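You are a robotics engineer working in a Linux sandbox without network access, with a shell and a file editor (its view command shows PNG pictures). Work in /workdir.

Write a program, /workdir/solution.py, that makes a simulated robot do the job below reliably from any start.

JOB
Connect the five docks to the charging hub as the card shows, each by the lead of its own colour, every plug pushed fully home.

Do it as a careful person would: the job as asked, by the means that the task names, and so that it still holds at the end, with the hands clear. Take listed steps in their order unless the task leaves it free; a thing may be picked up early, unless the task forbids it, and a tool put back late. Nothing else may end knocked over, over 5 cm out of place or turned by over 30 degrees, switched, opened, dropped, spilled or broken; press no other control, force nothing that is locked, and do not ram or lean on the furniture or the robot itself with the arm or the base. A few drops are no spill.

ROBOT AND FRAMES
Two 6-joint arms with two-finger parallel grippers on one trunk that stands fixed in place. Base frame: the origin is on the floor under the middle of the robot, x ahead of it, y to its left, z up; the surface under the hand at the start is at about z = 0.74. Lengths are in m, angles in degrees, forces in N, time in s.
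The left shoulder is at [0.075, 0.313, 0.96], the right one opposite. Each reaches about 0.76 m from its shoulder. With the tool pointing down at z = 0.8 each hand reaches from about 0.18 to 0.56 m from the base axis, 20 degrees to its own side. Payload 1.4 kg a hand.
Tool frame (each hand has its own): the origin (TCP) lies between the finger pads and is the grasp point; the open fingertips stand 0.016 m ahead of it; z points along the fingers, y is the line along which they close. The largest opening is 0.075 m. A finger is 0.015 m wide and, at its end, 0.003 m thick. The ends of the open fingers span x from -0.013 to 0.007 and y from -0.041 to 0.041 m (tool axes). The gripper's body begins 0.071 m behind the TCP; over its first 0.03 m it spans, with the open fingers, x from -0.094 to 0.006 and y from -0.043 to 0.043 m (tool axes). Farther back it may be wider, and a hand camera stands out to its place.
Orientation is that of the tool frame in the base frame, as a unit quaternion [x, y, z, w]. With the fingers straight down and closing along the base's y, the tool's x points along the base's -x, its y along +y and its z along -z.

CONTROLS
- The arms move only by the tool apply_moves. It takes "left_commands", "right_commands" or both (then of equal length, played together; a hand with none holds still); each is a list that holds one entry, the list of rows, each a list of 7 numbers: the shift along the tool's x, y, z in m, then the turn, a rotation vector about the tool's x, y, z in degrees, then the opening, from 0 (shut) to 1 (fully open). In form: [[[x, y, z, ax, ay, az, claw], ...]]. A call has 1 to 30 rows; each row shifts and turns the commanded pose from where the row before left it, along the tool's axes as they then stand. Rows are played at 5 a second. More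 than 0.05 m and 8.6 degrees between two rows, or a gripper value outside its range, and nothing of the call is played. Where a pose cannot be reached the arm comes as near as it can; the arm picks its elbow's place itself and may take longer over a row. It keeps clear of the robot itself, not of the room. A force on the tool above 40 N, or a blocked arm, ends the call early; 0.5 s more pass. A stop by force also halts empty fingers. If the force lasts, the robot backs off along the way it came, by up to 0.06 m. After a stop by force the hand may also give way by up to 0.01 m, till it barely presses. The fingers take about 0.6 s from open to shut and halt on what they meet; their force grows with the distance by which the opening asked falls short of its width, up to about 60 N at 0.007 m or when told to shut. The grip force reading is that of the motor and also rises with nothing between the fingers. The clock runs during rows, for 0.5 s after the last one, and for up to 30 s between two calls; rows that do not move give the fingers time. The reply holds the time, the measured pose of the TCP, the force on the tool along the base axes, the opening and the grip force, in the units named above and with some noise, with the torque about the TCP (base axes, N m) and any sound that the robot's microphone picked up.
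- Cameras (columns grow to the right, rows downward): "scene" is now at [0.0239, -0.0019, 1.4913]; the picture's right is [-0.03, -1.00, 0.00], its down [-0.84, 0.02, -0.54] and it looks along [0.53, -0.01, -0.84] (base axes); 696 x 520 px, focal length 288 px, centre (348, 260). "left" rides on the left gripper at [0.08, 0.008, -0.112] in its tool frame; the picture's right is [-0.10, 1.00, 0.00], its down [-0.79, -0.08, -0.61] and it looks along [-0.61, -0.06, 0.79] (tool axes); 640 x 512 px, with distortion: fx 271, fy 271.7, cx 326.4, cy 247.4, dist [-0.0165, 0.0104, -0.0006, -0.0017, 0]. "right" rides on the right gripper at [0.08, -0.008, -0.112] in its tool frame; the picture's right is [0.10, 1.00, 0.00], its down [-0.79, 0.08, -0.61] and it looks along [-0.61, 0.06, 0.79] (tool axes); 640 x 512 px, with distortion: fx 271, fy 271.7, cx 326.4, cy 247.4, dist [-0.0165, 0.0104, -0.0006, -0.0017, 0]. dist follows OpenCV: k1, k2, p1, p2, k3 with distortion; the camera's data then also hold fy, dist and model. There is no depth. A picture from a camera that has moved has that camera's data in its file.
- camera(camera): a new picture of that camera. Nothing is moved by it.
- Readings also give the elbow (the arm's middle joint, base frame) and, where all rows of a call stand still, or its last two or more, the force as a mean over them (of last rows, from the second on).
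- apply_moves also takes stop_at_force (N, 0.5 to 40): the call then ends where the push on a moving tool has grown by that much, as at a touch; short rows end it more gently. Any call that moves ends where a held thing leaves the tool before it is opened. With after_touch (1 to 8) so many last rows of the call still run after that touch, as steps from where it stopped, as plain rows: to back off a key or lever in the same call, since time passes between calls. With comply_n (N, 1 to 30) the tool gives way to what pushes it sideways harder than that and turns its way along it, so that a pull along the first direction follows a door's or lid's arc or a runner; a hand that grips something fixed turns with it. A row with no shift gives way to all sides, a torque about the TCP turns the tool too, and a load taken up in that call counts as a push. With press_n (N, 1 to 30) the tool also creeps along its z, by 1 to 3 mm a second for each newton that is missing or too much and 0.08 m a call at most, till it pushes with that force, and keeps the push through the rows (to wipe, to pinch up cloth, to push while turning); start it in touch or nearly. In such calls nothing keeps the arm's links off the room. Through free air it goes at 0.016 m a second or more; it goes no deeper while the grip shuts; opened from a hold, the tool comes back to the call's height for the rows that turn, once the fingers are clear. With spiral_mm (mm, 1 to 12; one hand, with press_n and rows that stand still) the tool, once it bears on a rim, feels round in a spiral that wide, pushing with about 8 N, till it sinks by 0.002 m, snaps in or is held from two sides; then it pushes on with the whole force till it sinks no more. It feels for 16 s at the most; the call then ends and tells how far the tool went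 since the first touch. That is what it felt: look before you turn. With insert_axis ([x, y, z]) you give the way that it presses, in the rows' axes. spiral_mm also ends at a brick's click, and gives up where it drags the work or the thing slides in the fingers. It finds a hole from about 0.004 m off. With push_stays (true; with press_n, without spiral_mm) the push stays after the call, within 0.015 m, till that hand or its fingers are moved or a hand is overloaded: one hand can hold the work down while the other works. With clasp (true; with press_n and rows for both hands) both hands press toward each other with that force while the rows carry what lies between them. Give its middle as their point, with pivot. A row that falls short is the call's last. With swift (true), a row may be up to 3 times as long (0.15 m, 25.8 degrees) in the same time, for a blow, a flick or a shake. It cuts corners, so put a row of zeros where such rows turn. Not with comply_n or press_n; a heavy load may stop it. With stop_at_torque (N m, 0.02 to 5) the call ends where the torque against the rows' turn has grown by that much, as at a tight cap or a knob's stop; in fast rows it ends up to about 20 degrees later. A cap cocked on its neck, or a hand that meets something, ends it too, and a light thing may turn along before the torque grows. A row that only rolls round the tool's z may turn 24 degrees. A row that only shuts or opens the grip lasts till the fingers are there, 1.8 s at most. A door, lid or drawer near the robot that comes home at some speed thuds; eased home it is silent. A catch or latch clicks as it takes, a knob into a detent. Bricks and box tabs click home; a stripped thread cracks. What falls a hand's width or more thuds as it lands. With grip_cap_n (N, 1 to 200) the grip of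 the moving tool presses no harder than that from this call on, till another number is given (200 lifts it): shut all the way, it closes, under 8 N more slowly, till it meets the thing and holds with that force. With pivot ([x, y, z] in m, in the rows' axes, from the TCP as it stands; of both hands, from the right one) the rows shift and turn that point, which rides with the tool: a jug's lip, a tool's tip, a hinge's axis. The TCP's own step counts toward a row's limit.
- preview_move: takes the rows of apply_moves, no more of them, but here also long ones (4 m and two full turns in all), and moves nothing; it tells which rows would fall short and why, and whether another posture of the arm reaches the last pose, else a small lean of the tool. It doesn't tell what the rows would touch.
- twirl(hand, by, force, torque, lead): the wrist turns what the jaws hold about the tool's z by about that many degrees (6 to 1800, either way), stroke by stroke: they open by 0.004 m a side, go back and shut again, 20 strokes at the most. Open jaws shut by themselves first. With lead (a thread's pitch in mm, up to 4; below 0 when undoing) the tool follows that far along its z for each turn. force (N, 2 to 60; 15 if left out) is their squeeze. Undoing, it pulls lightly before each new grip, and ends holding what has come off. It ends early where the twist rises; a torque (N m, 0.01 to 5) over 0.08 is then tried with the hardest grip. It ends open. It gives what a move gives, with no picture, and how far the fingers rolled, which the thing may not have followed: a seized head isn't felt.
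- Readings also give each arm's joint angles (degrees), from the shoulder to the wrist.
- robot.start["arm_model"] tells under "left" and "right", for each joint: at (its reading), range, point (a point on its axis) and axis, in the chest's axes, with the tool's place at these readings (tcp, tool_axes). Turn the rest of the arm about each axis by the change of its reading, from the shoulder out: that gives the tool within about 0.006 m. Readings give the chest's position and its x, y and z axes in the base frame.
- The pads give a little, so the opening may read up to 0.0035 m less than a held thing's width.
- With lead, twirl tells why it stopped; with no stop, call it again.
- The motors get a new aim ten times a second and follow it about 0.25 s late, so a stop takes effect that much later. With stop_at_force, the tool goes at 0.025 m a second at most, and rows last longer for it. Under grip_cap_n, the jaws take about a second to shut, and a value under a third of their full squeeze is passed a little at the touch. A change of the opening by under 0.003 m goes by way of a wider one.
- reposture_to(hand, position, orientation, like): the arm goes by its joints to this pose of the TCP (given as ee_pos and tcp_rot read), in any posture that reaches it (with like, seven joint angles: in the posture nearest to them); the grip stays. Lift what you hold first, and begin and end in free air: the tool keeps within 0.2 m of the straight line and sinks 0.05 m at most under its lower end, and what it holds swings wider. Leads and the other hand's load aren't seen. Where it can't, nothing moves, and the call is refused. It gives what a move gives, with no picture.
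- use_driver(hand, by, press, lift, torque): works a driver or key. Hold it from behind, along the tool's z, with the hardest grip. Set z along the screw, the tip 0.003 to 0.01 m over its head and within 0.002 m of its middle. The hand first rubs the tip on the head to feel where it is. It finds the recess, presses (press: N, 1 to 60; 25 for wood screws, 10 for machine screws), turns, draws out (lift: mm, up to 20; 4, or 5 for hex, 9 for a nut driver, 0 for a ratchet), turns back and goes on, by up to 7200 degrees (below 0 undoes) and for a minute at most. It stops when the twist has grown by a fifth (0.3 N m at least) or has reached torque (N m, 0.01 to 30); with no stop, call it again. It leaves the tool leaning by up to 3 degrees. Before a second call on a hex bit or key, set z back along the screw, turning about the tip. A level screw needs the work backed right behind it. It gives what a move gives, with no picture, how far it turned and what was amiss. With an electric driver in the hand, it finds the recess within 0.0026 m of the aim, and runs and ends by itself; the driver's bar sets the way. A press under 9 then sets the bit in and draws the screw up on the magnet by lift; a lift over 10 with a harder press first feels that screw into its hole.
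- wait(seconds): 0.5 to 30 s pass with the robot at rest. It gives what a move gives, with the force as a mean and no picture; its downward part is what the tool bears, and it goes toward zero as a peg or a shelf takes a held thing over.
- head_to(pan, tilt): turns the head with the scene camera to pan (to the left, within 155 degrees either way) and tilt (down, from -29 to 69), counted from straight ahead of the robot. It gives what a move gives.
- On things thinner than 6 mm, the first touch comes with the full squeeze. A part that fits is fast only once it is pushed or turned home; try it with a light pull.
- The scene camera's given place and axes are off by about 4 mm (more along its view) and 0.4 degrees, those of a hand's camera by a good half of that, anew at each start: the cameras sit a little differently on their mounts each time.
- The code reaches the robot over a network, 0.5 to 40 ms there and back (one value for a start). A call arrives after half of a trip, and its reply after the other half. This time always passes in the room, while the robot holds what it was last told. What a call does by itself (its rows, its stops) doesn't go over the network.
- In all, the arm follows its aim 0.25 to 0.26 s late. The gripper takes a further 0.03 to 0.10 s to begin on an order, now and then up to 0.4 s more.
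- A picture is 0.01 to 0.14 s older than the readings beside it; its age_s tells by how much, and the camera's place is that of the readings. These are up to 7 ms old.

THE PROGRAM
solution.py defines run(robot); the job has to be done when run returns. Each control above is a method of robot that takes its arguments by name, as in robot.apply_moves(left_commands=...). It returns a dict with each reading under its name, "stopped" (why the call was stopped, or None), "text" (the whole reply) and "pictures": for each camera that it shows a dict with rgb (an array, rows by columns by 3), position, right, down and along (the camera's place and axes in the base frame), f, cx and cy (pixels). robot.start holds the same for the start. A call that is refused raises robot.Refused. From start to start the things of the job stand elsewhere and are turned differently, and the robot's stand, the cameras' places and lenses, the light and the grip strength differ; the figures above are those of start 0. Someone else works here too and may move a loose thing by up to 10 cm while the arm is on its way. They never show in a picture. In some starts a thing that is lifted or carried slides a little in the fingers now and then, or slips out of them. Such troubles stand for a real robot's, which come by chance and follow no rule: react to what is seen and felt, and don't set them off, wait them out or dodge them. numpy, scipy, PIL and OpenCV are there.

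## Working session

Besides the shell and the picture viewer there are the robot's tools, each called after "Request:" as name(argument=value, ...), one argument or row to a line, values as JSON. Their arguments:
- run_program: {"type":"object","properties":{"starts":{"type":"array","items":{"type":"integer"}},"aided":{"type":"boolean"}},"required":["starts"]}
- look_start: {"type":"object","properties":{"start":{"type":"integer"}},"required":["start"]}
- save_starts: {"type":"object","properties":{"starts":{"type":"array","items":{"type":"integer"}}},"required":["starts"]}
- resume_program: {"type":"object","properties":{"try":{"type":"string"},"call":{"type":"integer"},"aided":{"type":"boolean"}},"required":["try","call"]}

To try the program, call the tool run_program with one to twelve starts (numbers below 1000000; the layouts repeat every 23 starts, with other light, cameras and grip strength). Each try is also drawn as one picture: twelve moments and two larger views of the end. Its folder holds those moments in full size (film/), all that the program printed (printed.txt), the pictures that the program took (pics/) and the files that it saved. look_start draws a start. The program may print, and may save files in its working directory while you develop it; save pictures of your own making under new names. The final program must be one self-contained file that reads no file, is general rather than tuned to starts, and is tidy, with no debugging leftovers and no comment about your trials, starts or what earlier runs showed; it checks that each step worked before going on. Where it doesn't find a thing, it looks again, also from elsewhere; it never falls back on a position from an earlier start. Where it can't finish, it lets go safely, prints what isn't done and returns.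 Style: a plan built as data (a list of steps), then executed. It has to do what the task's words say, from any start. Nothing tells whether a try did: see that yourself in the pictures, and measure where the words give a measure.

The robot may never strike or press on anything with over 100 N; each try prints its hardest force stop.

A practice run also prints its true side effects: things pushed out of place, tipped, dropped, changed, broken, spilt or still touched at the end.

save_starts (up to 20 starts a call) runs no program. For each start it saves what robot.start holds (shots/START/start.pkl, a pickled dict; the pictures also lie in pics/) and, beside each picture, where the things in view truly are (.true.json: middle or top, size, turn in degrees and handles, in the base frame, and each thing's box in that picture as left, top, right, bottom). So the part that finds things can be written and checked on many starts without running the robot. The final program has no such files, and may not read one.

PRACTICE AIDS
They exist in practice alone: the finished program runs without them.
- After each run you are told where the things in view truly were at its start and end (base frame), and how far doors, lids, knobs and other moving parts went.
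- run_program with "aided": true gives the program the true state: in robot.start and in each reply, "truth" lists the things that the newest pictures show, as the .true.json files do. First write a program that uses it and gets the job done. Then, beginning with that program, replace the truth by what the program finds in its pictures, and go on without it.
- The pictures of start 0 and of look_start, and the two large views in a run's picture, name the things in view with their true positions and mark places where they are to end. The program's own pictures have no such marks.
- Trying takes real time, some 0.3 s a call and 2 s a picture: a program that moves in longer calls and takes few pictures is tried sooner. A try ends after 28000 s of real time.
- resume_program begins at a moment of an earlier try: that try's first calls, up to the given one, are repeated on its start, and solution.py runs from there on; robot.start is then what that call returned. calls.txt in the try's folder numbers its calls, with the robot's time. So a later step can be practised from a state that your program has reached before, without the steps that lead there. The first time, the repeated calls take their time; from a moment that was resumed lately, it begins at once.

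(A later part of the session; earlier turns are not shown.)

```bash
cd /workdir; cat src/b_xleads.py src/d_plan.py
```

```text
# ---------------------------------------------------------------- plugs and cables

SLEEVE = np.array([(-0.014, 0, 0), (-0.029, 0, 0)])


class Plug:
    """A plug's body; its x leads to the tongue, its y across the wide side."""

    def __init__(self, colour, kind, pose, fit=0.0):
        self.colour, self.kind, self.pose, self.fit = colour, kind, pose, fit

    @property
    def size(self):
        return PLUG_SIZE[self.kind]

    @property
    def tongue(self):
        return TONGUE["wide" if self.kind == "hub" else DOCK_SOCKET[self.colour]]

    @property
    def on_side(self):
        return abs(self.pose.R[2, 1]) > 0.7

    @property
    def width(self):
        return self.size[2 if self.on_side else 1]

    def fills(self, gap):
        """Is this what the gripper reads when it holds the plug by its narrow sides?"""
        return abs(gap + 0.0005 - self.size[1]) < 0.0012

    def placed(self, pose, fit=0.0):
        return Plug(self.colour, self.kind, pose, fit)

    def corners(self, sleeve=0.0):
        return self.pose(box_points(-self.size / 2 - [sleeve, 0, 0], self.size / 2, 2))

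    def refined(self, view, spread, reaches, ignore=None, sunk=0.0):
        """The plug fitted to its outline in the picture; spread is the covariance of its pose, as a twist.

        Parts of the outline that touch the mask 'ignore' are left out; the finger pads hide 'sunk' of its width."""
        x, inside, prior = np.zeros(6), view.colour(self.colour), np.linalg.inv(spread)
        for reach in reaches:
            now = self.pose.moved(x)
            points, normals, tangents = box_outline(self.size - [0, sunk, 0], PLUG_ROUNDING, now.local(view.camera.p),
                                                    max(0.001, 1.5 * view.pixel_size(now.p)))
            uv, out = view.edge_normals(now(points), normals @ now.R.T, tangents @ now.R.T)
            keep = (uv > 4).all(1) & (uv < view.size - 5).all(1)
            keep &= ~near_segment(uv + out, view.project(now(SLEEVE)), 0.0042 / view.pixel_size(now.p))
            if ignore is not None:
                keep &= sample(ignore, uv + 2 * out) == 0
            if keep.sum() < 10:
                return self.placed(now)
            points, out = points[keep], out[keep]
            seen, clear = view.find_edges(inside, uv[keep], out, reach)

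            def residuals(y):
                return ((view.project(self.pose.moved(y)(points)) - seen) * out).sum(1) * (clear > 0.4)

            x, _ = robust_fit(residuals, x, prior, max(0.4, reach / 5))
        fit = (np.exp(-(residuals(x) / 0.8) ** 2) * (clear > 0.4)).mean() - 0.004 * x @ prior @ x
        return self.placed(self.pose.moved(x), fit)

    @property
    def front(self):
        return self.pose([self.size[0] / 2, 0, 0])

    def as_seated(self, view):
        """The plug as the picture shows it in its socket, where it may stand out or lean."""
        modes, half = np.diag([0.002, 0.0005, 0.0005, 0.03, 0.04, 0.08]), self.size[0] / 2
        modes[4, 2], modes[5, 1] = half * modes[4, 4], -half * modes[5, 5]
        guesses = [Pose(self.front - [out, 0, 0], about(2, yaw)) * Pose([-half, 0, 0])
                   for out in (0, 0.004) for yaw in (0, -0.17, 0.17)]
        fits = [self.placed(guess).refined(view, modes.T @ modes, (4, 2, 2), dock_mask(view, self.colour))
                for guess in guesses]
        return max(fits, key=lambda fitted: fitted.fit)


def near_segment(points, segment, radius):
    start, way = segment[0], segment[1] - segment[0]
    share = np.clip((points - start) @ way / (way @ way + 1e-9), 0, 1)
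    return np.linalg.norm(points - start - share[..., None] * way, axis=-1) < radius


def lying_shapes(view, colour, uv):
    """For each kind of plug, flat and on its side: the pose that best covers the blob at this pixel."""
    spot, yaws = view.on_level(uv, 0.006), np.radians(np.arange(0, 360, 6))
    sight = unit(spot - view.camera.p)
    level = unit(np.cross(sight, UP))
    plane = np.array([level, np.cross(sight, level)])
    wide, narrow = (np.moveaxis(np.mgrid[-n:n + 1, -n:n + 1], 0, -1).astype(np.float32) / 1000 for n in (42, 32))
    pixels = view.project(spot + wide @ plane)
    patch = ((2 * sample(view.colour(colour), pixels) - 1) * view.shows(pixels, 1)).astype(np.float32)
    found = []
    for kind, size in PLUG_SIZE.items():
        for roll in (0, np.pi / 2):
            best = (-1, None, None)
            for axes in about(2, yaws) @ about(0, roll):
                edges = (plane @ axes * (size / 2 - 0.0003)).T
                normals = unit(edges[:, ::-1] * [1, -1])
                outside = (np.abs(narrow @ normals.T) - np.abs(normals @ edges.T).sum(1)).max(-1)
                sleeve = SLEEVE @ axes.T @ plane.T
                template = np.clip(-outside / 0.001, -1, 1) * (outside < 0.003) * np.where(outside > -0.003, 1, 0.5)
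                template[(outside > 0) & near_segment(narrow, sleeve, 0.0042)] = 0
                template[(outside > 0) & near_segment(narrow, sleeve, 0.0018)] = 1
                scores = cv2.matchTemplate(patch, (template / np.abs(template).sum()).astype(np.float32), cv2.TM_CCORR)
                if scores.max() > best[0]:
                    best = (scores.max(), axes, np.array(np.unravel_index(scores.argmax(), scores.shape)) - 10)
            cover, axes, shift = best
            middle = view.on_level(view.project(spot + shift / 1000 @ plane), np.abs(axes[2]) @ size / 2)
            found.append(Plug(colour, kind, Pose(middle, axes), cover))
    return found


def find_plugs(view, colour, usable):
    """The plugs of this colour that lie on the table; usable masks the pixels that show the table."""
    mask = ((view.colour(colour) > 0.5) & usable).astype(np.uint8)
    thickness = cv2.GaussianBlur(cv2.distanceTransform(mask, cv2.DIST_L2, 5), (0, 0), 0.8)
    rows, columns = np.nonzero((thickness > 1.5) & (thickness == cv2.dilate(thickness, disc(3))))
    if not len(rows):
        return []
    uv = np.c_[columns, rows].astype(float)
    spots = view.on_level(uv, 0.006)
    radii = thickness[rows, columns] * view.camera.local(spots)[:, 2] / view.lens[0, 0]
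    plugs, tried = [], []
    for i in np.argsort(-radii):
        if radii[i] < 0.0042 or len(tried) == 5 or any(np.linalg.norm(spots[i] - spot) < 0.012 for spot in tried):
            continue
        tried.append(spots[i])
        shapes = lying_shapes(view, colour, uv[i])
        fits = []
        for shape in shapes:
            if shape.fit > max(0.5, max(other.fit for other in shapes) - 0.15):
                plug = shape.refined(view, lying_spread(view, shape.pose), (4, 2, 2))
                plug.fit = (plug.fit + shape.fit) / 2 - 0.06 * plug.on_side
                fits.append(plug)
        if fits:
            plugs.append(max(fits, key=lambda plug: plug.fit))
    kept = []
    for plug in sorted(plugs, key=lambda plug: -plug.fit):
        if plug.fit > 0.52 and all(np.linalg.norm(plug.pose.p - other.pose.p) > 0.012 for other in kept):
            kept.append(plug)
    return kept[:2]


def lying_spread(view, pose):
    """How a plug on the table, or on a cable there, may differ from its first guess."""
    ray = (view.camera.p - pose.p) / (view.camera.p - pose.p)[2]
    ahead, across = pose.R[:, 0], np.cross(UP, pose.R[:, 0])
    modes = np.array([np.r_[ahead, 0, 0, 0] * 0.003, np.r_[across, 0, 0, 0] * 0.003, np.r_[ray, 0, 0, 0] * 0.0012,
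                      np.r_[0, 0, 0, ahead] * 0.05, np.r_[0, 0, 0, across] * 0.05, np.r_[0, 0, 0, UP] * 0.1])
    return modes.T @ modes


def cover_mask(view, points, margin):
    """The pixels that the hull of these points covers, as far as it is in front of the camera."""
    mask = np.zeros(view.image.shape[:2], np.uint8)
    seen = view.camera.local(points)
    points = points[seen[:, 2] > 0.25 * np.linalg.norm(seen, axis=1)]
    if len(points) > 2:
        cv2.fillConvexPoly(mask, cv2.convexHull(np.round(view.project(points)).astype(np.int32)), 1)
        mask = cv2.dilate(mask, disc(margin))
    return mask


def box_points(low, high, count=4):
    return vectors(*combinations(*[np.linspace(a, b, count) for a, b in zip(low, high)]))


def dock_mask(view, colour, margin=0.0015):
    """The pixels of a dock with its collar and the knob at its back."""
    low, high = station_boxes()[colour]
    top = [(0.079 + 0.033 * np.cos(a), DOCK_Y[colour] + 0.033 * np.sin(a), z)
           for a in np.linspace(0, 2 * np.pi, 12) for z in (0.04, 0.062)]
    return cover_mask(view, box_points(low - margin, high + margin), 1) | cover_mask(view, np.array(top), 2)


def to_edge(points):
    return np.minimum(points[..., :2] - TABLE[0], TABLE[1] - points[..., :2]).min(-1)


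class Table:
    """What the pictures last showed of the leads: a map of each colour, and the loose and the seated plugs."""

    PITCH = 0.002

    def __init__(self, card):
        self.card = card
        self.cells = vectors(*np.meshgrid(*[np.arange(a, b, self.PITCH) for a, b in zip(*TABLE)], indexing="ij"), 0.002)
        self.cables = {colour: np.zeros(self.cells.shape[:2], np.float32) for colour in COLOURS}
        self.plugs = {colour: [] for colour in COLOURS}
        self.last_seen = {(colour, kind): np.array([0, 2 * y, 0]) for colour, y in DOCK_Y.items() for kind in PLUG_SIZE}
        self.seated = {}

    def hidden(self, view):
        """The pixels in which something stands before the table."""
        mask = view.blocked | cover_mask(view, self.card.pose_at(self.card.place)(Card.OUTLINE), 4)
        mask |= cover_mask(view, box_points(*station_boxes()["hub"]), 0)
        for colour, y in DOCK_Y.items():
            mask |= dock_mask(view, colour)
            mask |= cover_mask(view, box_points((0.053, y - 0.026, 0.04), (0.105, y + 0.026, 0.22)), 0)
        for plug in self.seated.values():
            mask |= cover_mask(view, plug.corners(0.012), 3)
        return mask

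    def take_in(self, view, colours):
        """Renew the maps where the picture shows the table, and look for the plugs of the given colours."""
        hidden = self.hidden(view)

        def in_sight(points, margin):
            uv = view.project(points)
            near = np.linalg.norm(points - view.camera.p, axis=-1) < min(0.6, 3.3 * view.camera.p[2])
            return uv, near & view.shows(uv, margin) & (sample(hidden, uv) == 0)

        spots = view.on_level(np.stack(np.meshgrid(*[np.arange(1.5, n, 4) for n in view.size]), -1), 0.006)
        on_table = cv2.resize(((to_edge(spots) > -0.012) & in_sight(spots, 0)[1]).astype(np.uint8), tuple(view.size))
        uv, visible = in_sight(self.cells, 1)
        for colour, cable in self.cables.items():
            shown = view.colour(colour)
            if colour in colours:
                new = find_plugs(view, colour, on_table > hidden)
                for plug in new:
                    shown = shown * (cover_mask(view, plug.corners(), 2) == 0)
                    for known in self.plugs[colour]:
                        if np.linalg.norm(plug.pose.p - known.pose.p) < 0.012 and known.fit > plug.fit:
                            plug.kind, plug.fit = known.kind, known.fit
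                old = [plug for plug in self.plugs[colour] if not in_sight(plug.corners(), 6)[1].all()
                       and all(np.linalg.norm(plug.pose.p - other.pose.p) > 0.025 for other in new)]
                self.plugs[colour] = self.pair_up(colour, new + old)
            cable[visible] = sample(shown, uv[visible])

    def pair_up(self, colour, plugs):
        """A lead has one plug of each kind; the first ones in the list count."""
        loose = [kind for kind in PLUG_SIZE if (colour, kind) not in self.seated]
        plugs = plugs[:len(loose)]
        for plug in plugs:
            kind = plug.kind if plug.kind in loose else loose[0]
            plug.kind = loose.pop(loose.index(kind))
        return plugs

    def plug(self, colour, kind):
        return next((plug for plug in self.plugs[colour] if plug.kind == kind), None)

    def forget(self, colour):
        """The lead is about to move."""
        self.last_seen.update({(colour, plug.kind): plug.pose.p for plug in self.plugs[colour]})
        self.plugs[colour] = []
        self.cables[colour] *= 0

    def clutter(self, but=None, lead=None):
        """A map of what lies on the table, but for one plug or one whole lead; plugs count threefold."""
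        total = sum(cable for colour, cable in self.cables.items() if colour != lead)
        for plug in sum(self.plugs.values(), []):
            if plug is not but and plug.colour != lead:
                cv2.fillConvexPoly(total, cv2.convexHull(np.round(self.cell(plug.corners())).astype(np.int32)), 3)
        return total

    def crossed(self, colour):
        """Does this lead's cable cross that of another loose lead?"""
        return any((cv2.dilate(self.cables[other], disc(1)) * self.cables[colour]).sum() > 2
                   for other in COLOURS if other != colour and self.plugs[other])

    def overhangs(self, colour):
        """Does the cable run to the table's edge, with most of it beyond?"""
        points = self.cable_points(colour)[0]
        return 0 < len(points) < 50 and to_edge(points).min() < 0.01

    def cell(self, points):
        return ((points[..., :2] - TABLE[0]) / self.PITCH)[..., ::-1]

    def cable_points(self, colour):
        """Points along the middle of a cable, and its direction at each."""
        smooth = cv2.GaussianBlur(self.cables[colour], (0, 0), 1.3)
        dx, dy = np.gradient(smooth)
        (xx, xy), yy = np.gradient(dx), np.gradient(dy)[1]
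        i, j = np.nonzero(smooth > 0.25)
        heading = 0.5 * np.arctan2(2 * xy[i, j], (xx - yy)[i, j])
        points, across = self.cells[i, j], about(2, heading)[..., 1]
        beside = np.maximum(*[sample(smooth, self.cell(points + side * across)) for side in (-0.002, 0.002)])
        ridge = smooth[i, j] - beside
        kept = []
        for k in np.argsort(-ridge)[:np.count_nonzero(ridge > 0)]:
            if not kept or np.linalg.norm(points[kept] - points[k], axis=1).min() > 0.005:
                kept.append(k)
        return points[kept], heading[kept]

    def plainly_cable(self, colour, points, headings):
        """At which of these points the colour runs on in a narrow line."""
        smooth = cv2.GaussianBlur(self.cables[colour], (0, 0), 0.8)
        along, across = (np.array([sample(smooth, self.cell(points + step * about(2, headings)[..., axis]))
                                   for step in (-0.009, 0.009)]) for axis in (0, 1))
        return along.min(0) > across.max(0) + 0.25


# ---------------------------------------------------------------- choosing a grip

# The purpose is to "insert" the plug, to "shift" it or to "rake" it nearer by its cable; the last two stop at
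# the pose end. A plug that hangs over the table's edge is to be got back with a "hoist" of its lead.
Hold = namedtuple("Hold", "cost arm pose opening purpose end")
NO_HOLD = Hold(np.inf, None, None, None, None, None)
HOVER = 0.035 * UP
TILTS = np.radians([20, 25, 30, 35, 40])
# The hand's turn from the line to its shoulder, its tilt and its roll; rolled, it reaches farthest.
RAKE_POSTURES = np.radians([(turn, tilt, 0) for turn in (-35, 0, 35) for tilt in (20, 32, 42)]
                           + [(0, 44, -90), (0, 44, 90)])
# Where a plug is easy to take: before the station and on either side of it.
EASY_GROUND = (np.array([[-0.14, -0.44, -1], [-0.14, 0.42, -1], [-0.14, -0.44, -1]]),
               np.array([[-0.08, 0.51, 1], [0.04, 0.51, 1], [0.04, -0.33, 1]]), 0)


def grip_pose(point, heading, tilt, ahead, height):
    """The hand with its fingertips reaching that far ahead of the point, and down to that height."""
    axes = hand_axes(heading, tilt)
    place = point + about(2, heading)[..., 0] * np.asarray(ahead)[..., None] - apply(axes, FRONT_CORNER)
    place[..., 2] = height - apply(axes, REAR_CORNER)[..., 2]
    return Pose(place, axes)


def rake_pose(point, shoulder, turn, tilt, roll):
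    """The shut hand with the lowest edge of its fingertips on the table at the point."""
    axes = hand_axes(np.arctan2(*(point - shoulder).T[1::-1]) + turn, tilt) @ about(2, roll)
    edge = np.where(roll[:, None] == 0, REAR_CORNER, (FRONT_CORNER + REAR_CORNER) / 2)
    return Pose(point * [1, 1, 0] - apply(axes, edge), axes)


def price(ease):
    return np.where(ease > 0, 2 * (1 - ease) ** 2, np.inf)


def landing_cost(arm, poses, gap):
    """The cost of hovering over each of these poses and going down on it."""
    return price(np.minimum(arm.ease(poses, gap), arm.ease(poses.shifted(HOVER), gap)))


def tilt_cost(tilt):
    return 3 * np.abs(tilt - np.radians(25))


def socket_cost(arm, socket):
    """For each tilt, the cost of this arm's pushing a plug home."""
    return price(arm.ease(grip_pose(socket.p, 0 * TILTS, TILTS, 0 * TILTS, SOCKET_Z - 0.005), 0.018, room=-1))


class Planner:
    """Finds the best grip for bringing one plug nearer to its socket."""

    def __init__(self, rig, colour, kind, socket):
        self.rig, self.table = rig, rig.table
        self.colour, self.kind, self.socket = colour, kind, socket
        self.tried, self.inertia, self.rolled = [], 0, 0

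    def choose(self, inertia=0.3):
        """The best hold; inertia is the cost of leaving the place where the hand is."""
        plug = self.table.plug(self.colour, self.kind)
        if not plug and self.other_end() and self.table.overhangs(self.colour):
            return NO_HOLD._replace(purpose="hoist")
        best, self.inertia = NO_HOLD, inertia
        for least, search in ((0, self.to_insert), (2.5, self.to_shift), (3.2, self.to_rake)):
            if best.cost > least and (plug or search == self.to_rake):
                for arm in self.rig.arms.values():
                    hold = search(arm, plug)
                    if hold.cost + least < best.cost:
                        best = hold._replace(cost=hold.cost + least)
        return best

    def anchor(self):
        """The lead's other plug, if that is seated."""
        return next((plug for (colour, _), plug in self.table.seated.items() if colour == self.colour), None)

    def other_end(self):
        return self.anchor() or next((plug for plug in self.table.plugs[self.colour] if plug.kind != self.kind), None)

    def grip_cost(self, arm, poses, widths, openings, clutter):
        """The cost of going down on these poses: reach, room, things under the fingers, earlier tries."""
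        cost = landing_cost(arm, poses, openings)
        along, share, side = combinations(np.linspace(-0.009, 0.009, 4), np.linspace(0, 1, 4), (-1, 1))
        across = side[:, None] * (widths / 2 + 0.004 + share[:, None] * (openings - widths) / 2)
        under = poses(vectors(along[:, None], across, 0.016))
        cost = cost + 4 * sample(clutter, self.table.cell(under)).mean(0)
        for pose in self.tried:
            cost = cost + 1.5 * np.exp(-((pose.twist_to(poses) / np.repeat([0.02, 0.4], 3)) ** 2).sum(-1))
        apart = np.linalg.norm(arm.pose().twist_to(poses.shifted(HOVER)) * Chain.SCALE, axis=-1)
        return cost + self.inertia * np.minimum(apart / 0.04, 1) + 0.2 * (arm is not self.rig.active)

    def plug_grips(self, arm, plug, turns, tilts):
        """Grips on the plug, the hand turned from it by turns; with their openings, tilts and costs."""
        turn, tilt = combinations(turns, tilts)
        skew = np.abs(np.sin(turn))
        poses = grip_pose(plug.pose.p, plug.pose.yaw + turn, tilt, np.full(len(turn), 0.006), 0.001)
        widths = plug.width + 0.7 * plug.size[0] * skew
        openings = widths + 0.013
        cost = self.grip_cost(arm, poses, widths, openings, self.table.clutter(but=plug))
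        return poses, openings, tilt, cost + 4 * skew + tilt_cost(tilt) / 3

    def to_insert(self, arm, plug):
        at_socket = socket_cost(arm, self.socket)
        if plug.on_side or np.isinf(at_socket).all():
            return NO_HOLD
        poses, openings, tilt, cost = self.plug_grips(arm, plug, np.radians(np.arange(-30, 31, 10)), TILTS)
        cost += at_socket[np.searchsorted(TILTS, tilt)] + 2 / 3 * tilt_cost(tilt)
        best = cost.argmin()
        return Hold(cost[best], arm, poses[best], openings[best], "insert", None)

    def to_shift(self, arm, plug):
        turns = np.radians(np.r_[-30:31:15, 150:211:15])
        poses, openings, _, costs = self.plug_grips(arm, plug, turns, np.radians([0, 10, 20, 30, 40]))
        if np.isinf(costs).all():
            return NO_HOLD
        spots, best = self.resting_places(plug), NO_HOLD
        for i in np.argsort(costs)[:min(5, np.isfinite(costs).sum())]:
            heading = np.arctan2(-poses[i].R[0, 1], poses[i].R[1, 1])
            heading += np.pi * (np.cos(heading - plug.pose.yaw) < 0)
            grip = Pose(plug.pose.p, about(2, heading)).inv() * poses[i]
            cost, end = self.laying(arm, grip, openings[i], plug.on_side, *spots)
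            if costs[i] + cost < best.cost:
                best = Hold(costs[i] + cost, arm, poses[i], openings[i], "shift", end)
        return best

    def laying(self, arm, grip, opening, on_side, spots, spot_cost):
        """The cost of laying a plug flat on the best of the spots, and the hand's pose for it.

        The grip is the hand's pose in an upright frame at the plug. A plug held on its side is rolled over,
        and the other way round the next time, since a twisted cable may have rolled it back."""
        least, best = np.inf, None
        for roll, height in zip(*combinations((-1, 1), (0.008, 0.02))) if on_side else [(0, 0.001)]:
            ends = (spots * Pose(R=about(0, roll)) * grip).shifted(height * UP)
            cost = spot_cost + 20 * height + 2 * max(roll * self.rolled, 0) + landing_cost(arm, ends, opening)
            if len(cost) and cost.min() < least:
                least, best = cost.min(), ends[cost.argmin()]
        return least, best

    def resting_places(self, plug):
        """The best free places from which an arm could take the plug straight to its socket, with their costs."""
        x, y, heading = combinations((-0.13, -0.1, -0.07), np.arange(-0.45, 0.55, 0.025),
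                                     np.radians(np.arange(-90, 91, 22.5)))
        places = vectors(x, y, plug.pose.p[2])
        cost = np.full(len(x), np.inf)
        for arm in self.rig.arms.values():
            at_socket = socket_cost(arm, self.socket)
            if np.isfinite(at_socket).any():
                tilt = np.full(len(x), TILTS[(at_socket + tilt_cost(TILTS)).argmin()])
                ease = np.min([arm.ease(grip_pose(places, heading + doubt, tilt, 0 * x + 0.006, 0.001), 0.032)
                               for doubt in (-0.25, 0.25)], 0)
                cost = np.minimum(cost, price(ease) + at_socket.min())
        crowd = cv2.GaussianBlur(self.table.clutter(but=plug), (0, 0), 6)
        way = places - plug.pose.p
        length = np.linalg.norm(way, axis=1)
        trailing = (unit(way) * about(2, heading)[..., 0]).sum(1) * np.minimum(length / 0.15, 1)
        turn = np.abs(wrap(heading - plug.pose.yaw))
        cost += 5 * sample(crowd, self.table.cell(places)) + length + 0.2 * turn - 0.3 * trailing
        if self.anchor():
            cost[np.linalg.norm(places - self.anchor().pose.p, axis=1) > 0.4] = np.inf
        best = np.argsort(cost)[:min(120, np.isfinite(cost).sum())]
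        return Pose(places, about(2, heading))[best], cost[best] + 0.2

    def cable_lengths(self, points, plug):
        """Roughly how much cable there is between each point and the wanted plug."""
        other = self.other_end()
        if not (plug or other):
            return np.zeros(len(points))
        nodes = np.vstack([(plug or other).pose(SLEEVE[1]), points])
        gaps = np.linalg.norm(nodes[:, None] - nodes, axis=-1)
        weights, previous = dijkstra(gaps * np.clip(gaps / 0.008, 1, 6) + 1e-6, indices=0, return_predecessors=True)
        lengths = np.zeros(len(nodes))
        for k in np.argsort(weights)[1:]:
            lengths[k] = lengths[previous[k]] + gaps[k, previous[k]]
        return lengths[1:] if plug else lengths.max() - lengths[1:]

    def strokes(self, plug):
        """The best strokes across the cable for drawing the plug to easy ground: starts, ends and costs."""
        points, headings = self.table.cable_points(self.colour)
        lengths = self.cable_lengths(points, plug)
        i, angle, run = combinations(np.nonzero(self.table.plainly_cable(self.colour, points, headings))[0],
                                     np.radians(np.arange(0, 360, 20)), (0.05, 0.08, 0.12, 0.17, 0.23, 0.3))
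        way = about(2, angle)[..., 0]
        starts, ends = points[i] - 0.015 * way, points[i] + run[:, None] * way
        now = plug.pose.p * [1, 1, 0] if plug else points[lengths.argmin()]
        keep = (np.abs(np.sin(angle - headings[i])) > 0.7) & (to_edge(ends) > np.maximum(0.11 - 0.5 * lengths[i], 0.05))
        trailing = lengths[i]
        if self.anchor():
            # Once it is straight, the cable runs round the fingers as round a pulley.
            before, after = (np.linalg.norm(places - self.anchor().pose.p, axis=1) for places in (points[i], ends))
            keep &= (before > 0.1) & (after < np.maximum(LEAD_LENGTH - 0.15, before))
            trailing = np.minimum(trailing, LEAD_LENGTH - 0.06 - after)
        drawn = np.maximum(np.linalg.norm(now - ends, axis=1) - trailing - 0.03, 0.004)
        starts, ends, drawn, length = starts[keep], ends[keep], drawn[keep, None], (3 * lengths[i] - 2 * trailing)[keep]
        course = now + np.linspace(0.3, 1, 6)[:, None, None] * drawn * unit(ends - now)
        low, high = np.moveaxis(np.array(list(station_boxes().values())), 1, 0)
        clutter, shares = self.table.clutter(but=plug), np.linspace(0, 1, 40)[:, None, None]
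        others = cv2.dilate(self.table.clutter(lead=self.colour), disc(3))
        swept = sample(others, self.table.cell(starts + shares * (ends - starts))).mean(0)
        cost = (20 * np.maximum(distance_to(course[-1], *EASY_GROUND), 0) + 3 * length + 0.02 / drawn[:, 0]
                + 40 * np.maximum(0.015 - distance_to(course, low, high, 0).min(0), 0)
                + 3 * sample(cv2.GaussianBlur(others, (0, 0), 6), self.table.cell(course[-1]))
                + 3 * sample(cv2.GaussianBlur(clutter, (0, 0), 2.5), self.table.cell(starts))
                + np.linalg.norm(ends - starts, axis=1) * (1 + 40 * swept))
        best = np.argsort(cost)
        return starts[best], ends[best], cost[best]

    def to_rake(self, arm, plug):
        """The shut fingers come down beyond the cable and draw it over the table."""
        if not self.table.plainly_cable(self.colour, *self.table.cable_points(self.colour)).any():
            return NO_HOLD
        starts, ends, costs = self.strokes(plug)
        shoulder, count, best = self.rig.calibration.base(arm.chain.points[0]), len(RAKE_POSTURES), NO_HOLD
        near = np.nonzero(np.linalg.norm(starts - shoulder, axis=1) < 0.72)[0][:1500]
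        change = np.abs(RAKE_POSTURES[:, None] - RAKE_POSTURES) @ [0.2, 0, 0.3] + 0.2 * np.abs(RAKE_POSTURES[:, 2:])
        for some in np.split(near, np.arange(100, len(near), 100)):
            if not len(some) or costs[some[0]] > best.cost:
                break
            i, posture = combinations(some, np.arange(count))
            way, shut = unit(ends[i] - starts[i]), np.zeros(len(i))
            first, last = (rake_pose(places[i], shoulder, *RAKE_POSTURES[posture].T) for places in (starts, ends))
            first_cost = self.grip_cost(arm, first, shut, shut, 0 * self.table.clutter())
            last_cost = landing_cost(arm, last, 0)
            for poses, cost in ((first, first_cost), (last, last_cost)):
                forward = (unit(poses.R[..., 2] * [1, 1, 0]) * way).sum(1)
                cost += np.where(forward < 0.3, 0.3 * (1 + forward), np.inf)
            pairs = first_cost.reshape(-1, count, 1) + last_cost.reshape(-1, 1, count) + change
            total = costs[some, None] + pairs.reshape(len(some), -1)
            for k in np.argsort(total.min(1))[:10]:
                start, end = (poses[count * k + j] for poses, j in zip((first, last), divmod(total[k].argmin(), count)))
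                if total[k].min() < best.cost and arm.can_slide(start, end):
                    best = Hold(total[k].min(), arm, start, 0.0, "rake", end)
        return best
```

```bash
cd /workdir; cat src/c_arm.py; cat dev/vp.py dev/vp2.py dev/wrap.py dev/resume.py
```

```text
# ---------------------------------------------------------------- arms

# Friction leaves a joint behind its aim by PLAY, and by DRAG for each N m that it carries.
PLAY = np.radians([0.36, 0.39, 0.39, 0.65, 0.74, 0.78])
DRAG = np.radians([0, 0.1, 0.1, 0.24, 0, 0])
BACKLASH = np.radians([0.15, 0.08, 0.01, 0.02, 0.03, 0.05])
STIFFNESS = np.array([80.0, 80.0, 80.0, 10.0, 10.0, 10.0])
# Beyond the station's front the hand stays above what the calibration gives, by this slope.
RISE = 0.025
POSE_SCATTER = np.r_[[0.0009] * 3, [0.0045] * 3]
WIDE_OPEN = 0.075
SIDE_LANE = {"left": 0.46, "right": -0.38}
# The plate that the arms stand on, as a box in the base frame.
PLATFORM = (np.array([[-1, -1, -1]]), np.array([[0.152, 1, 0.855]]), 0)

# Spheres (x, y, z, radius) in the tool's frame that cover the gripper's body, its motor and the camera.
HAND_SPHERES = np.array([(x, y, z, 0.012) for x in (-0.084, -0.044, -0.004) for y in (-0.033, 0, 0.033)
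                         for z in (-0.078, -0.098)]
                        + [(-0.044, 0, -0.125, 0.04), (-0.044, 0, -0.166, 0.042), (0.04, 0, -0.13, 0.016),
                           (0.085, 0, -0.118, 0.028)])
# Points along the outer edges of a finger when the gripper is shut.
FINGER_EDGE = [(-0.013, 0.003, 0.016), (-0.02, 0.006, 0.004), (-0.028, 0.009, -0.008), (-0.038, 0.014, -0.025),
               (-0.06, 0.025, -0.06)]
FINGER_POINTS = np.array([(x, y, z) for front, y, z in FINGER_EDGE for x in (0.007, front)])
FRONT_CORNER, REAR_CORNER = np.array([-0.013, 0, 0.016]), np.array([0.007, 0, 0.016])


def obstacles(table):
    """What the arms keep clear of, as boxes (low, high) with a padding."""
    found = [(low, high, 0) for low, high in station_boxes().values()]
    found += [((0.079, y, 0), (0.079, y, 0.24), 0.027) for y in DOCK_Y.values()]
    found += [((-1, WALL_Y, -1), (1, 1, 0.22), 0), ((-1, WALL_Y + 0.04, -1), (1, 1, 1), 0)]
    card = table.card.pose_at(table.card.place)(Card.OUTLINE)
    found += [(card.min(0), card.max(0) + [0.05, 0, 0], 0.005)]
    found += [(plug.pose.p - [0.022, 0, 0], plug.pose.p, 0.009) for plug in table.seated.values()]
    return [np.array(part, float) for part in zip(*found)]


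def distance_to(points, low, high, padding):
    """From each point to the nearest of the boxes."""
    outside = np.maximum(low - points[..., None, :], points[..., None, :] - high)
    return (np.linalg.norm(np.maximum(outside, 0), axis=-1) + np.minimum(outside.max(-1), 0) - padding).min(-1)


def rise(tool):
    return np.multiply.outer(RISE * np.maximum(tool.p[..., 0], 0), np.r_[UP, 0, 0, 0])


class Setback(Exception):
    """A step that did not work."""


class Calibration:
    """Running estimate of how the true hands differ from their readings.

    Unknowns: the shift and turn of the robot's base, and for each arm six joint offsets and four sags."""

    def __init__(self, station):
        self.station = station
        spread = np.radians([0.7, 1.5, 1.5, 1.7, 1.7, 1.7, 0.06, 0.06, 0.3, 0.3])
        self.cov = np.diag(np.r_[0.007, 0.007, 0.001, 0.006, spread, spread] ** 2)
        self.mean = np.r_[np.zeros(4), np.tile(np.radians([0, 0, 0, 0, 0, 0, 0.1, 0.06, 0.25, 0.2]), 2)]

    @property
    def base(self):
        """The robot's base in the station's frame."""
        return Pose(self.mean[:3], about(2, self.mean[3])) * self.station.inv()

    def update(self, basis, twist, info):
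        """Take in a twist from the expected pose to the seen one; info is the inverse of its covariance."""
        noise = np.linalg.inv(info + 1e-3 * np.eye(6)) + np.diag(POSE_SCATTER ** 2)
        gain = self.cov @ basis.T @ np.linalg.inv(basis @ self.cov @ basis.T + noise)
        self.mean = self.mean + gain @ twist
        self.cov = self.cov - gain @ basis @ self.cov
        self.cov = (self.cov + self.cov.T) / 2


class Arm:
    """One arm. Poses are true ones in the station's frame; q are true joint angles."""

    def __init__(self, rig, side):
        start = rig.robot.start
        self.rig, self.side = rig, side
        self.sign = 1 if side == "left" else -1
        self.share = slice(4, 14) if side == "left" else slice(14, 24)
        self.chain = Chain(start["arm_model"][side], Pose(start["chest position"], np.array(start["chest axes"]).T))
        self.aim = self.read()
        self.opening = WIDE_OPEN
        self.mount = self.aim.inv() * View(start["pictures"][side]).camera
        self.aim_known = True
        self.lags = np.zeros((2, 6))
        self.last_fix = (Pose(), np.zeros(6))
        self.held = None

    # Readings and what they mean

    def reading(self, name):
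        return self.rig.state[f"{self.side}_{name}"]

    def read(self):
        return Pose(self.reading("ee_pos"), Rotation.from_quat(self.reading("tcp_rot")).as_matrix())

    @property
    def gap(self):
        return self.reading("finger_gap")

    @property
    def motors(self):
        return self.chain.inverse(self.read())[0]

    @property
    def q(self):
        motors = self.motors
        pull = self.chain.inverse(self.aim)[0] - motors
        return motors + self.bend(motors) - BACKLASH * np.clip(pull / 0.005, -1, 1)

    def weight_torques(self, q):
        tool, jac, joints = self.chain.forward(q)
        j = np.moveaxis(joints, -2, 0)
        loads = [(2, (j[1] + j[2]) / 2, 9), (3, (j[2] + j[3]) / 2, 9), (4, j[4], 4), (5, j[5], 3.5),
                 (6, tool([-0.04, 0, -0.09]), 7)]
        axes = np.swapaxes(jac[..., 3:, :], -1, -2)
        return sum((np.cross(place[..., None, :] - joints, -weight * UP) * axes).sum(-1) * (np.arange(6) < count)
                   for count, place, weight in loads)

    def bend(self, q):
        """By how much the true joint angles exceed the motors' ones."""
        own = self.rig.calibration.mean[self.share]
        return own[:6] + self.weight_torques(q) * np.r_[0, own[6:], 0]

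    def remainder(self, tool):
        """What the last picture showed beyond the calibration; it holds near where it was taken."""
        pose, twist = self.last_fix
        apart = pose.twist_to(tool) * Chain.SCALE
        return rise(tool) + twist * np.exp(-(apart ** 2).sum(-1, keepdims=True) / 0.08 ** 2)

    def pose(self, q=None):
        tool = self.rig.calibration.base * self.chain.forward(self.q if q is None else q)[0]
        return tool.moved(self.remainder(tool))

    def solve(self, goal):
        """Joint angles that put the tool at the goal, and how far they stay from their limits."""
        return self.chain.inverse(self.rig.calibration.base.inv() * goal.moved(-self.remainder(goal)))

    def within_reach(self, pose):
        """The pose, with the fingers leaning away from the shoulder as far as it takes to reach it."""
        away = pose.p - self.rig.calibration.base(self.chain.points[0])
        turn = rotvec(hand_axes(np.arctan2(away[1], away[0]), np.radians(55)) @ pose.R.T)
        options = pose.moved(np.linspace(0, 1, 21)[:, None] * np.r_[0, 0, 0, turn])
        return options[np.minimum(self.solve(options)[1], 0.1).argmax()]

    def clearance(self, q, gap):
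        """How far the fingers, and how far the rest of the arm, keep from the station and the room."""
        base, room = self.rig.calibration.base, obstacles(self.rig.table)
        tool, _, joints = self.chain.forward(np.atleast_2d(q))
        tool, j = base * tool, base(np.moveaxis(joints, -2, 0))
        links = np.array([j[2] + share * (j[3] - j[2]) for share in (0.2, 0.4, 0.6, 0.8, 1)] + [j[4]])
        centres = np.vstack([tool(HAND_SPHERES[:, None, :3]), links])
        radii = np.r_[HAND_SPHERES[:, 3], np.full(len(links), 0.045)][:, None]
        body = (np.min([distance_to(centres, *room), distance_to(base.local(centres), *PLATFORM), centres[..., 2]], 0)
                - radii).min(0)
        finger = FINGER_POINTS[:, None] + vectors(0, np.atleast_1d(gap) / 2, 0)
        points = [tool(finger), tool(finger * [1, -1, 1])]
        if self.held:
            points.append(tool(self.held.pose([(0.024, 0, 0), (-0.025, 0, 0)])[:, None]))
        return distance_to(np.vstack(points), *room).min(0), body

    def ease(self, goals, gap, room=0.002):
        """How easily the hand takes each of these poses, from 0 (not at all) to 1."""
        q, margin = self.solve(goals)
        ease, gap = np.clip(margin / 0.25 - 0.15, 0, 1), np.broadcast_to(gap, margin.shape)
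        reached = np.nonzero(ease)[0]
        for part in np.split(reached, np.arange(100, len(reached), 100)):
            if len(part):
                fingers, body = self.clearance(q[part], gap[part])
                ease[part] = np.clip(np.minimum((fingers - room) / 0.008, (body - 0.008) / 0.02), 0, ease[part])
        return ease

    # Moving

    def send(self, motors, opening=None):
        """Command these motor angles one after the other. False if the robot cut the move short."""
        self.opening = self.opening if opening is None else float(np.clip(opening, 0, WIDE_OPEN))
        aims, last = [], self.aim
        for q in motors:
            aim = self.chain.forward(q)[0]
            twist = last.twist_to(aim)
            count = int(np.ceil(max(np.linalg.norm(twist[:3]) / 0.048, np.linalg.norm(twist[3:]) / 0.148, 1e-6)))
            aims += [last.moved(twist * (i + 1) / count) for i in range(count)]
            last = aim
        for first in range(0, len(aims), 30):
            some = aims[first:first + 30]
            steps = [before.inv() * aim for before, aim in zip([self.aim] + some, some)]
            rows = [np.r_[step.p, np.degrees(rotvec(step.R)), self.opening / WIDE_OPEN].tolist() for step in steps]
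            reply = self.rig.call("apply_moves", **{f"{self.side}_commands": [rows]})
            if reply["stopped"] or "out of reach" in reply["text"]:
                self.aim, self.aim_known = self.read(), False
                return False
            self.aim = some[-1]
        return True

    def regain_aim(self):
        """After a stop the commanded pose is only roughly known; a move to a given pose makes it exact again."""
        if not self.aim_known:
            base = self.rig.calibration.base
            goal = base.inv() * self.within_reach(base * self.read().shifted(0.03 * UP))
            with suppress(Setback):
                self.rig.call("reposture_to", hand=self.side, position=goal.p.tolist(),
                              orientation=Rotation.from_matrix(goal.R).as_quat().tolist(),
                              like=self.reading("joint angles"))
                self.aim, self.aim_known = goal, True

    def follow(self, path, opening=None, torques=0.0, free=True):
        """Move along joint angles, leading each joint by its friction and by the torques it is to exert.

        Where the move is free of contact, what each joint falls short is learnt for the next moves."""
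        start, before = self.q, self.motors
        self.lags *= np.exp(-np.abs(path - start).max() / 2)
        ways = [np.zeros(6)]
        for step in np.diff(np.vstack([start, path]), axis=0):
            ways.append(np.clip(ways[-1] + step / 0.003, -1, 1))
        ways = np.array(ways[1:])
        shares = (1 + np.multiply.outer([-1, 1], ways)) / 2
        lead = ways * (PLAY + DRAG * np.abs(self.weight_torques(path))) + (shares * self.lags[:, None]).sum(0)
        motors = path - self.bend(path) + ways * BACKLASH
        aims = np.clip(motors + lead + torques / STIFFNESS, *(self.chain.limits + [0.005, -0.005]).T)
        arrived = self.send([*aims, aims[-1]], opening)
        if free and not arrived:
            raise Setback(f"the {self.side} arm stopped short: {self.rig.state['stopped'] or 'out of reach'}")
        if free:
            short = motors[-1] - self.motors
            telling = (short * ways[-1] > 0) | (np.abs(self.motors - before) > 0.002)
            self.lags = np.clip(self.lags + 0.5 * shares[:, -1] * short * telling, -0.025, 0.025)

    def lines(self, q, goals, step):
        """Joint angles along straight lines from q through the goals, slowing down at the end."""
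        path = [q]
        for goal in goals:
            q, end = path[-1], self.solve(goal)[0]
            start = self.pose(q).p
            count = int(np.ceil(max(np.linalg.norm(goal.p - start) / step, np.abs(end - q).max() / 0.13, 1e-6)))
            shares = np.r_[np.arange(1, count), [count - 0.3] * (goal is goals[-1]), count][:, None] / count
            path += list(self.solve(Pose(start + shares * (goal.p - start), self.pose(q + shares * (end - q)).R))[0])
        return np.array(path[1:])

    def go(self, *goals, opening=None, step=0.012, free=True):
        """Move in straight lines through the goals."""
        self.follow(self.lines(self.q, goals, step), opening, free=free)

    def close_in(self, goal, offset, tolerance):
        """Go by way of goal + offset to the goal; while it is missed sideways, take a new run-up with every joint."""
        self.go(goal.shifted(offset), goal)
        for _ in range(3):
            LOG("   close", ((self.pose().p - goal.p) * 1000).round(1))
            if np.linalg.norm(np.cross(self.pose().p - goal.p, unit(offset))) < tolerance:
                return
            q = self.solve(goal)[0]
            run = q - self.solve(goal.shifted(offset))[0]
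            run = np.copysign(np.maximum(np.abs(run), 0.011), run)
            self.follow(np.array([q - run]))
            self.follow(np.array([q - 0.3 * run, q]))
        LOG("   close!", ((self.pose().p - goal.p) * 1000).round(1))

    def touch_down(self, goal, opening):
        """Lower the open fingers at the goal until they lie on the table."""
        self.opening = opening
        self.close_in(goal.shifted(0.005 * UP), 0.015 * UP, 0.003)
        for depth in (0.004, 0.007, 0.011, 0.016, 0.022, 0.03):
            self.go(goal.shifted(-depth * UP), step=0.005, free=False)
            LOG("   down", depth, ((self.pose().p - goal.p) * 1000).round(1), self.reading("contact_force"))
            if self.reading("contact_force")[2] > 3.5 or self.pose().p[2] > goal.p[2] - depth + 0.006:
                break
        height = self.pose()(REAR_CORNER)[2]
        if height < -0.003:
            self.take_fix(self.pose().shifted(-height * UP), np.diag(np.r_[UP, 0, 0, 0]) / 0.001 ** 2)

    def can_slide(self, start, goal):
        return self.ease(self.pose(self.lines(self.solve(start)[0], [goal], 0.02)), 0, 0.006).all()

    def slide(self, goal, force=7.5):
        """Draw the fingertips over the table to the goal, pressing down lightly."""
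        path = self.lines(self.q, [goal.shifted(-0.002 * UP)], 0.012)
        self.follow(path, torques=-force * self.chain.forward(path)[1][:, 2], free=False)

    def press(self, poses, forces):
        """Go through the poses, at each pushing the held plug toward the station with that force."""
        path, way = self.solve(poses)[0], self.rig.calibration.base.R[0]
        tool, jac, _ = self.chain.forward(path[-1])
        wrench = np.r_[way, np.cross(tool.R @ self.held.pose.p, way)]
        self.follow(path, torques=np.outer(forces, wrench @ jac), free=False)

    def routes(self, q, goal, lift):
        """Ways from q to the goal, as lists of poses: straight, or by the lanes before and beside the station."""
        start = self.pose(q)
        height = max(start.p[2], goal.p[2], lift * (np.linalg.norm((goal.p - start.p)[:2]) > 0.04))
        lane, front = SIDE_LANE[self.side], -0.11

        def entry(end):
            x, y, _ = end.p
            return Pose([x, lane, height] if x > 0.02 else [min(x, front), y, height], end.R)

        rise, fall = (Pose([*end.p[:2], height], end.R) for end in (start, goal))
        corner = Pose([front, lane, height], self.pose((q + self.solve(goal)[0]) / 2).R)
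        if min(start.p[2], goal.p[2]) >= lift:
            yield [goal]
        for chosen in zip(*combinations(*[(False, True)] * 3)):
            vias = [rise] + [via for via, wanted in zip((entry(start), corner, entry(goal)), chosen) if wanted] + [fall]
            yield [self.within_reach(via) for via in vias
                   if min(np.linalg.norm(via.p - end.p) for end in (start, goal)) > 0.008] + [goal]

    def route(self, q, goal, gap, step, lift):
        """The shortest way to the goal that keeps clear, as joint angles."""
        best, least = None, np.inf
        for poses in self.routes(q, goal, lift):
            path = np.vstack([q, self.lines(q, poses, step)])
            places = self.pose(path).p
            fingers, body = self.clearance(path, gap)
            room = np.minimum(np.minimum(fingers, places[:, 2] - 0.016) + 0.008, body)
            wanted = np.minimum(*[room[i] + 0.15 * np.linalg.norm(places - places[i], axis=1) for i in (0, -1)])
            cramped = (np.minimum(wanted, 0.03) - room).max()
            if room.min() > min(room[0], room[-1], 0.008) - 0.004 and len(path) + 1500 * cramped < least:
                best, least = path[1:], len(path) + 1500 * cramped
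                if cramped < 0.002:
                    break
        if best is None:
            raise Setback(f"the {self.side} arm finds no clear way to {goal.p.round(2)}")
        return best

    def travel(self, *goals, opening=None, step=0.04, lift=0.1):
        """Move through the goals by ways that keep clear; long ways run at the height lift or above."""
        path, gap = [self.q], max(self.opening, opening or 0, self.gap)
        for goal in goals:
            path += list(self.route(path[-1], self.within_reach(goal), gap, step, lift))
        self.follow(np.array(path[1:]), opening)

    def close(self):
        """Shut the fingers without easing the arm; a stop halts them, so they may need a second order."""
        for _ in range(2):
            if self.send([self.chain.inverse(self.aim)[0]] * 3, 0):
                return

    def open(self, opening):
        """Ease the arm and open the fingers."""
        self.held = None
        self.send([self.motors + self.lags.mean(0)] * 3, opening)

    def park(self):
        """Take the hand up and to its own side, with the fingers open."""
        goal = Pose([0.24, self.sign * 0.42, 1.0], hand_axes(0, 0))
        if self.rig.table:
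            self.travel(self.rig.calibration.base * goal, opening=WIDE_OPEN)
        else:
            start, end = self.motors, self.chain.inverse(goal)[0]
            self.send([*np.linspace(start, end, int(np.abs(end - start).max() / 0.12) + 2)[1:], end], WIDE_OPEN)

    # Looking

    def look(self):
        """A picture whose camera pose is refined on the station where that is in view."""
        view = View(self.rig.call("camera", camera=self.side)["pictures"][self.side])
        view.blocked = gripper_mask(view, self.mount, self.gap, 4)
        view.fixed = self.refine(view)
        view.tool = self.pose()
        view.camera = view.tool * self.mount
        return view

    def expected(self):
        """The tool's pose by the calibration alone, and how it changes with each of that one's unknowns."""
        calibration, q = self.rig.calibration, self.q
        tool, jac, _ = self.chain.forward(q)
        tool, jac = calibration.base * tool, np.kron(np.eye(2), calibration.base.R) @ jac
        basis = np.zeros((6, len(calibration.mean)))
        basis[:3, :3], basis[:, 3] = np.eye(3), np.r_[np.cross(UP, tool.p), UP]
        basis[:, self.share] = np.c_[jac, (jac * self.weight_torques(q))[:, 1:5]]
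        return tool.moved(rise(tool)), basis

    def take_fix(self, pose, info, pulled=0.0):
        """Learn that the tool is at this pose; 'pulled' is the twist by which a prior has held it back."""
        tool, basis = self.expected()
        self.rig.calibration.update(basis, tool.twist_to(pose) + pulled, info)
        now = self.expected()[0]
        self.last_fix = (now, now.twist_to(pose))

    def refine(self, view):
        tool, basis = self.expected()
        cov = basis @ self.rig.calibration.cov @ basis.T + np.diag((1.5 * POSE_SCATTER) ** 2)
        prior = np.linalg.inv(cov)

        def camera_of(x):
            return tool.moved(x) * self.mount

        x, reaches = np.zeros(6), (8, 5, 3, 2)
        if np.sqrt(np.diag(cov)[:3].max()) > 0.005:
            turns = [np.radians([0, 0, 0, a, b, c]) for a in range(-6, 7, 2) for b in (-4, 0, 4) for c in (-4, 0, 4)]
            shifts = np.stack(combinations(np.arange(-36, 37, 2), np.arange(-40, 41, 2)), -1)
            scores = dock_overlap(view, [camera_of(turn) for turn in turns], shifts)
            turn, shift = np.unravel_index(scores.argmax(), scores.shape)
            camera = camera_of(turns[turn])
            x = turns[turn].copy()
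            x[:3] = camera.R[:, :2] @ shifts[shift] * camera.p[0] / camera.R[0, 2] / view.lens[0, 0]
            reaches = (12, 8, 5, 3, 2)
        x, info, agree = fit_station(view, camera_of, x, prior, reaches)
        LOG("fix", self.side, agree, (x[:3] * 1000).round(1), np.degrees(x[3:]).round(2), "chi %.1f" % (x @ prior @ x))
        if agree < 40 or x @ prior @ x > 40:
            return False
        self.take_fix(tool.moved(x), info, np.linalg.solve(info + 1e-3 * np.eye(6), prior @ x))
        return True


class Rig:
    """The robot with its latest readings, and how many plugs it has heard snap in and pop out."""

    def __init__(self, robot):
        self.robot, self.state, self.snaps, self.pops = robot, robot.start, 0, 0
        self.calibration = self.table = self.active = None
        self.arms = {side: Arm(self, side) for side in ("left", "right")}

    def call(self, name, **arguments):
        try:
            reply = getattr(self.robot, name)(**arguments)
        except self.robot.Refused as refusal:
            raise Setback(f"{name} was refused: {refusal}") from refusal
        if "left_ee_pos" in reply:
            self.state = reply
        heard = " ".join(line for line in reply["text"].splitlines() if line.startswith("heard"))
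        self.snaps += heard.count("snap")
        self.pops += heard.count("pop")
        return reply
from r1 import *
import r1
for s in (250,248,209,246):
    rig=mk(s); job=Job.__new__(Job); job.rig=rig; job.table=rig.table; job.ports={'blue':2,'red':1,'yellow':4,'green':5,'orange':3}
    for c in COLOURS:
        for k in PLUG_SIZE: job.table.seated[c,k]=Plug(c,k,job.socket(c,k).shifted([-0.0137,0,0]))
    out=[]
    for p in sorted(job.table.seated.values(),key=lambda p:-p.pose.p[1]):
        arm,pose=job.viewpoint(p); rig.active=arm
        out.append('%s h%.0f t%.0f e%.1f'%(arm.side[0],np.degrees(np.arctan2(-pose.R[0,1],pose.R[1,1])),np.degrees(np.arccos(-pose.R[2,2])),arm.ease(pose[None],0.075)[0]))
    print(s,' | '.join(out))
from r1 import *
for s,y in ((246,0.302),(246,0.222),(209,0.222),(248,0.222)):
    rig=mk(s); arm=rig.arms['left']
    for h,t,z,dx in [(-90,0,0.06,0),(-90,10,0.065,0),(-90,20,0.07,0),(-90,0,0.06,-0.012),(-90,0,0.09,0),(-100,0,0.06,0)]:
        pose=Pose([-0.0217+dx,y-0.02,SOCKET_Z+z],hand_axes(np.radians(h),np.radians(t)))
        q,m=arm.solve(pose[None]); f,b=arm.clearance(q,0.075); j=rig.calibration.base(arm.chain.forward(q[0])[2])
        print(s,y,h,t,z,dx,'margin %.2f f %.3f b %.3f'%(m[0],f[0],b[0]),np.degrees(q[0]).round(0),j[3].round(3),j[4].round(3))

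import pickle as _pickle, time as _time, traceback as _tb
_LOGF = open("log.txt", "w")
_CALLS = []
_CAP = 1800
_CLOCK = [0]
np.set_printoptions(linewidth=220, suppress=True, precision=4)

def LOG(*a):
    print("[%d %.0f]" % (len(_CALLS), _CLOCK[0]), *a, file=_LOGF, flush=True)

class _Rec:
    def __init__(s, robot):
        s._r = robot; s.start = robot.start; s.Refused = robot.Refused
        s._f = open("calls.pkl", "wb"); _pickle.dump(robot.start, s._f)
    def __getattr__(s, name):
        def f(**kw):
            r = getattr(s._r, name)(**kw)
            c = dict(r); c["pictures"] = {k: {a: b for a, b in p.items() if a != "rgb"} for k, p in r.get("pictures", {}).items()}
            _CLOCK[0] = r.get("clock", _CLOCK[0]); _CALLS.append(name); _pickle.dump((name, kw, c), s._f); s._f.flush()
            extra = [l for l in r["text"].split("\n") if not l.startswith(("left_", "right_", "chest", "head pan", "clock", "taken", "left joints", "right joints", "stops so far", "heard", "stopped in"))]
            if r.get("stopped") or extra: LOG("   !!", name, (r.get("stopped") or "")[:70], [e[:110] for e in extra])
            for l in r["text"].split("\n"):
                if l.startswith("heard"): LOG("   ", l)
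            if r.get("clock", 0) > _CAP: raise KeyboardInterrupt
            if "truth" in r and r["truth"]: s.truth = {t["name"]: t for t in r["truth"]}
            return r
        return f

_run = run
def run(robot):
    t = _time.time(); c = _time.process_time()
    try:
        _run(_Rec(robot))
    except KeyboardInterrupt:
        print("CAPPED")
    except Exception:
        LOG(_tb.format_exc()); print("CRASH", _tb.format_exc()[-400:])
    LOG("real %.0f cpu %.0f" % (_time.time() - t, _time.process_time() - c))

_VIEWS = open("views.pkl", "wb")
_look = Arm.look
def _look2(self):
    v = _look(self)
    _pickle.dump(dict(call=len(_CALLS), n=sum(c == "camera" for c in _CALLS), side=self.side, camera=(v.camera.p, v.camera.R), tool=(v.tool.p, v.tool.R), mount=(self.mount.p, self.mount.R), gap=self.gap, fixed=v.fixed), _VIEWS); _VIEWS.flush()
    return v
Arm.look = _look2

def _show(self, only=None):
    return " ".join("%s%s%s%.0f(%.0f,%.0f,z%.0f,a%.0f)" % (c[0], p.kind[0], "S" * bool(p.on_side), p.fit * 100, *(p.pose.p * 1000), np.degrees(p.pose.yaw)) for c, ps in self.plugs.items() for p in ps if only in (None, c))
Table.show = _show
_print = print
def print(*a, **k):
    if not k: LOG("PRINT", *a)
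    if k or not str(a[0]).startswith("connect"): _print(*a, **k)

_TABLES = open("tables.pkl", "wb")
_choose = Planner.choose
def _choose2(self, inertia=0.3):
    h = _choose(self, inertia)
    if h.purpose != "insert" or h.cost > 2:
        import zlib
        t = self.table; pl = lambda p: (p.colour, p.kind, p.pose.p, p.pose.R)
        _pickle.dump(dict(call=len(_CALLS), colour=self.colour, kind=self.kind, cables={k: zlib.compress((v * 255).astype(np.uint8).tobytes()) for k, v in t.cables.items()},
             plugs=[pl(p) for p in sum(t.plugs.values(), [])], seated=[pl(p) for p in t.seated.values()], socket=self.socket.p, mean=self.rig.calibration.mean, station=(self.rig.calibration.station.p, self.rig.calibration.station.R),
             card=t.card.place, purpose=h.purpose, cost=h.cost, pose=h.pose and (h.pose.p, h.pose.R), end=h.end and (h.end.p, h.end.R)), _TABLES); _TABLES.flush()
    return h
Planner.choose = _choose2
# resume.py RUN 'colour kind' ... : a dev build that can begin in mid-try, with these plugs seated
import sys,pickle,glob,subprocess,numpy as np
subprocess.run(['sh','/workdir/dev/build.sh'])
start=pickle.load(open(glob.glob('/workdir/runs/'+sys.argv[1]+'*/calls.pkl')[0],'rb'))
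keep={k:start[k] for k in ('arm_model','chest position','chest axes')}
open('/workdir/solution.py','a').write('''
from numpy import array
_KEEP=%r
_SEATED=%r
_run2=run
def run(robot):
    s=robot.start
    for side in ("left","right"):
        p=list(s[side+"_ee_pos"]); p[2]+=0.03
        s=robot.reposture_to(hand=side,position=p,orientation=list(s[side+"_tcp_rot"]),like=list(s[side+"_joint angles"]))
    s=dict(robot.wait(seconds=0.5)); s.update(_KEEP); s["pictures"]={c:robot.camera(camera=c)["pictures"][c] for c in ("left","right","scene")}
    class P:
        start=s; Refused=robot.Refused
        def __getattr__(_,n): return getattr(robot,n)
    _run2(P())
_rc=Job.read_card
def read_card(self):
    _rc(self)
    for c,k in _SEATED:
        self.table.seated[c,k]=Plug(c,k,self.socket(c,k).shifted([-0.0137,0,0])); self.rig.snaps+=1
        self.table.plugs[c]=[p for p in self.table.plugs[c] if p.kind!=k]
Job.read_card=read_card
'''%(keep,[tuple(a.split()) for a in sys.argv[2:]]))
```

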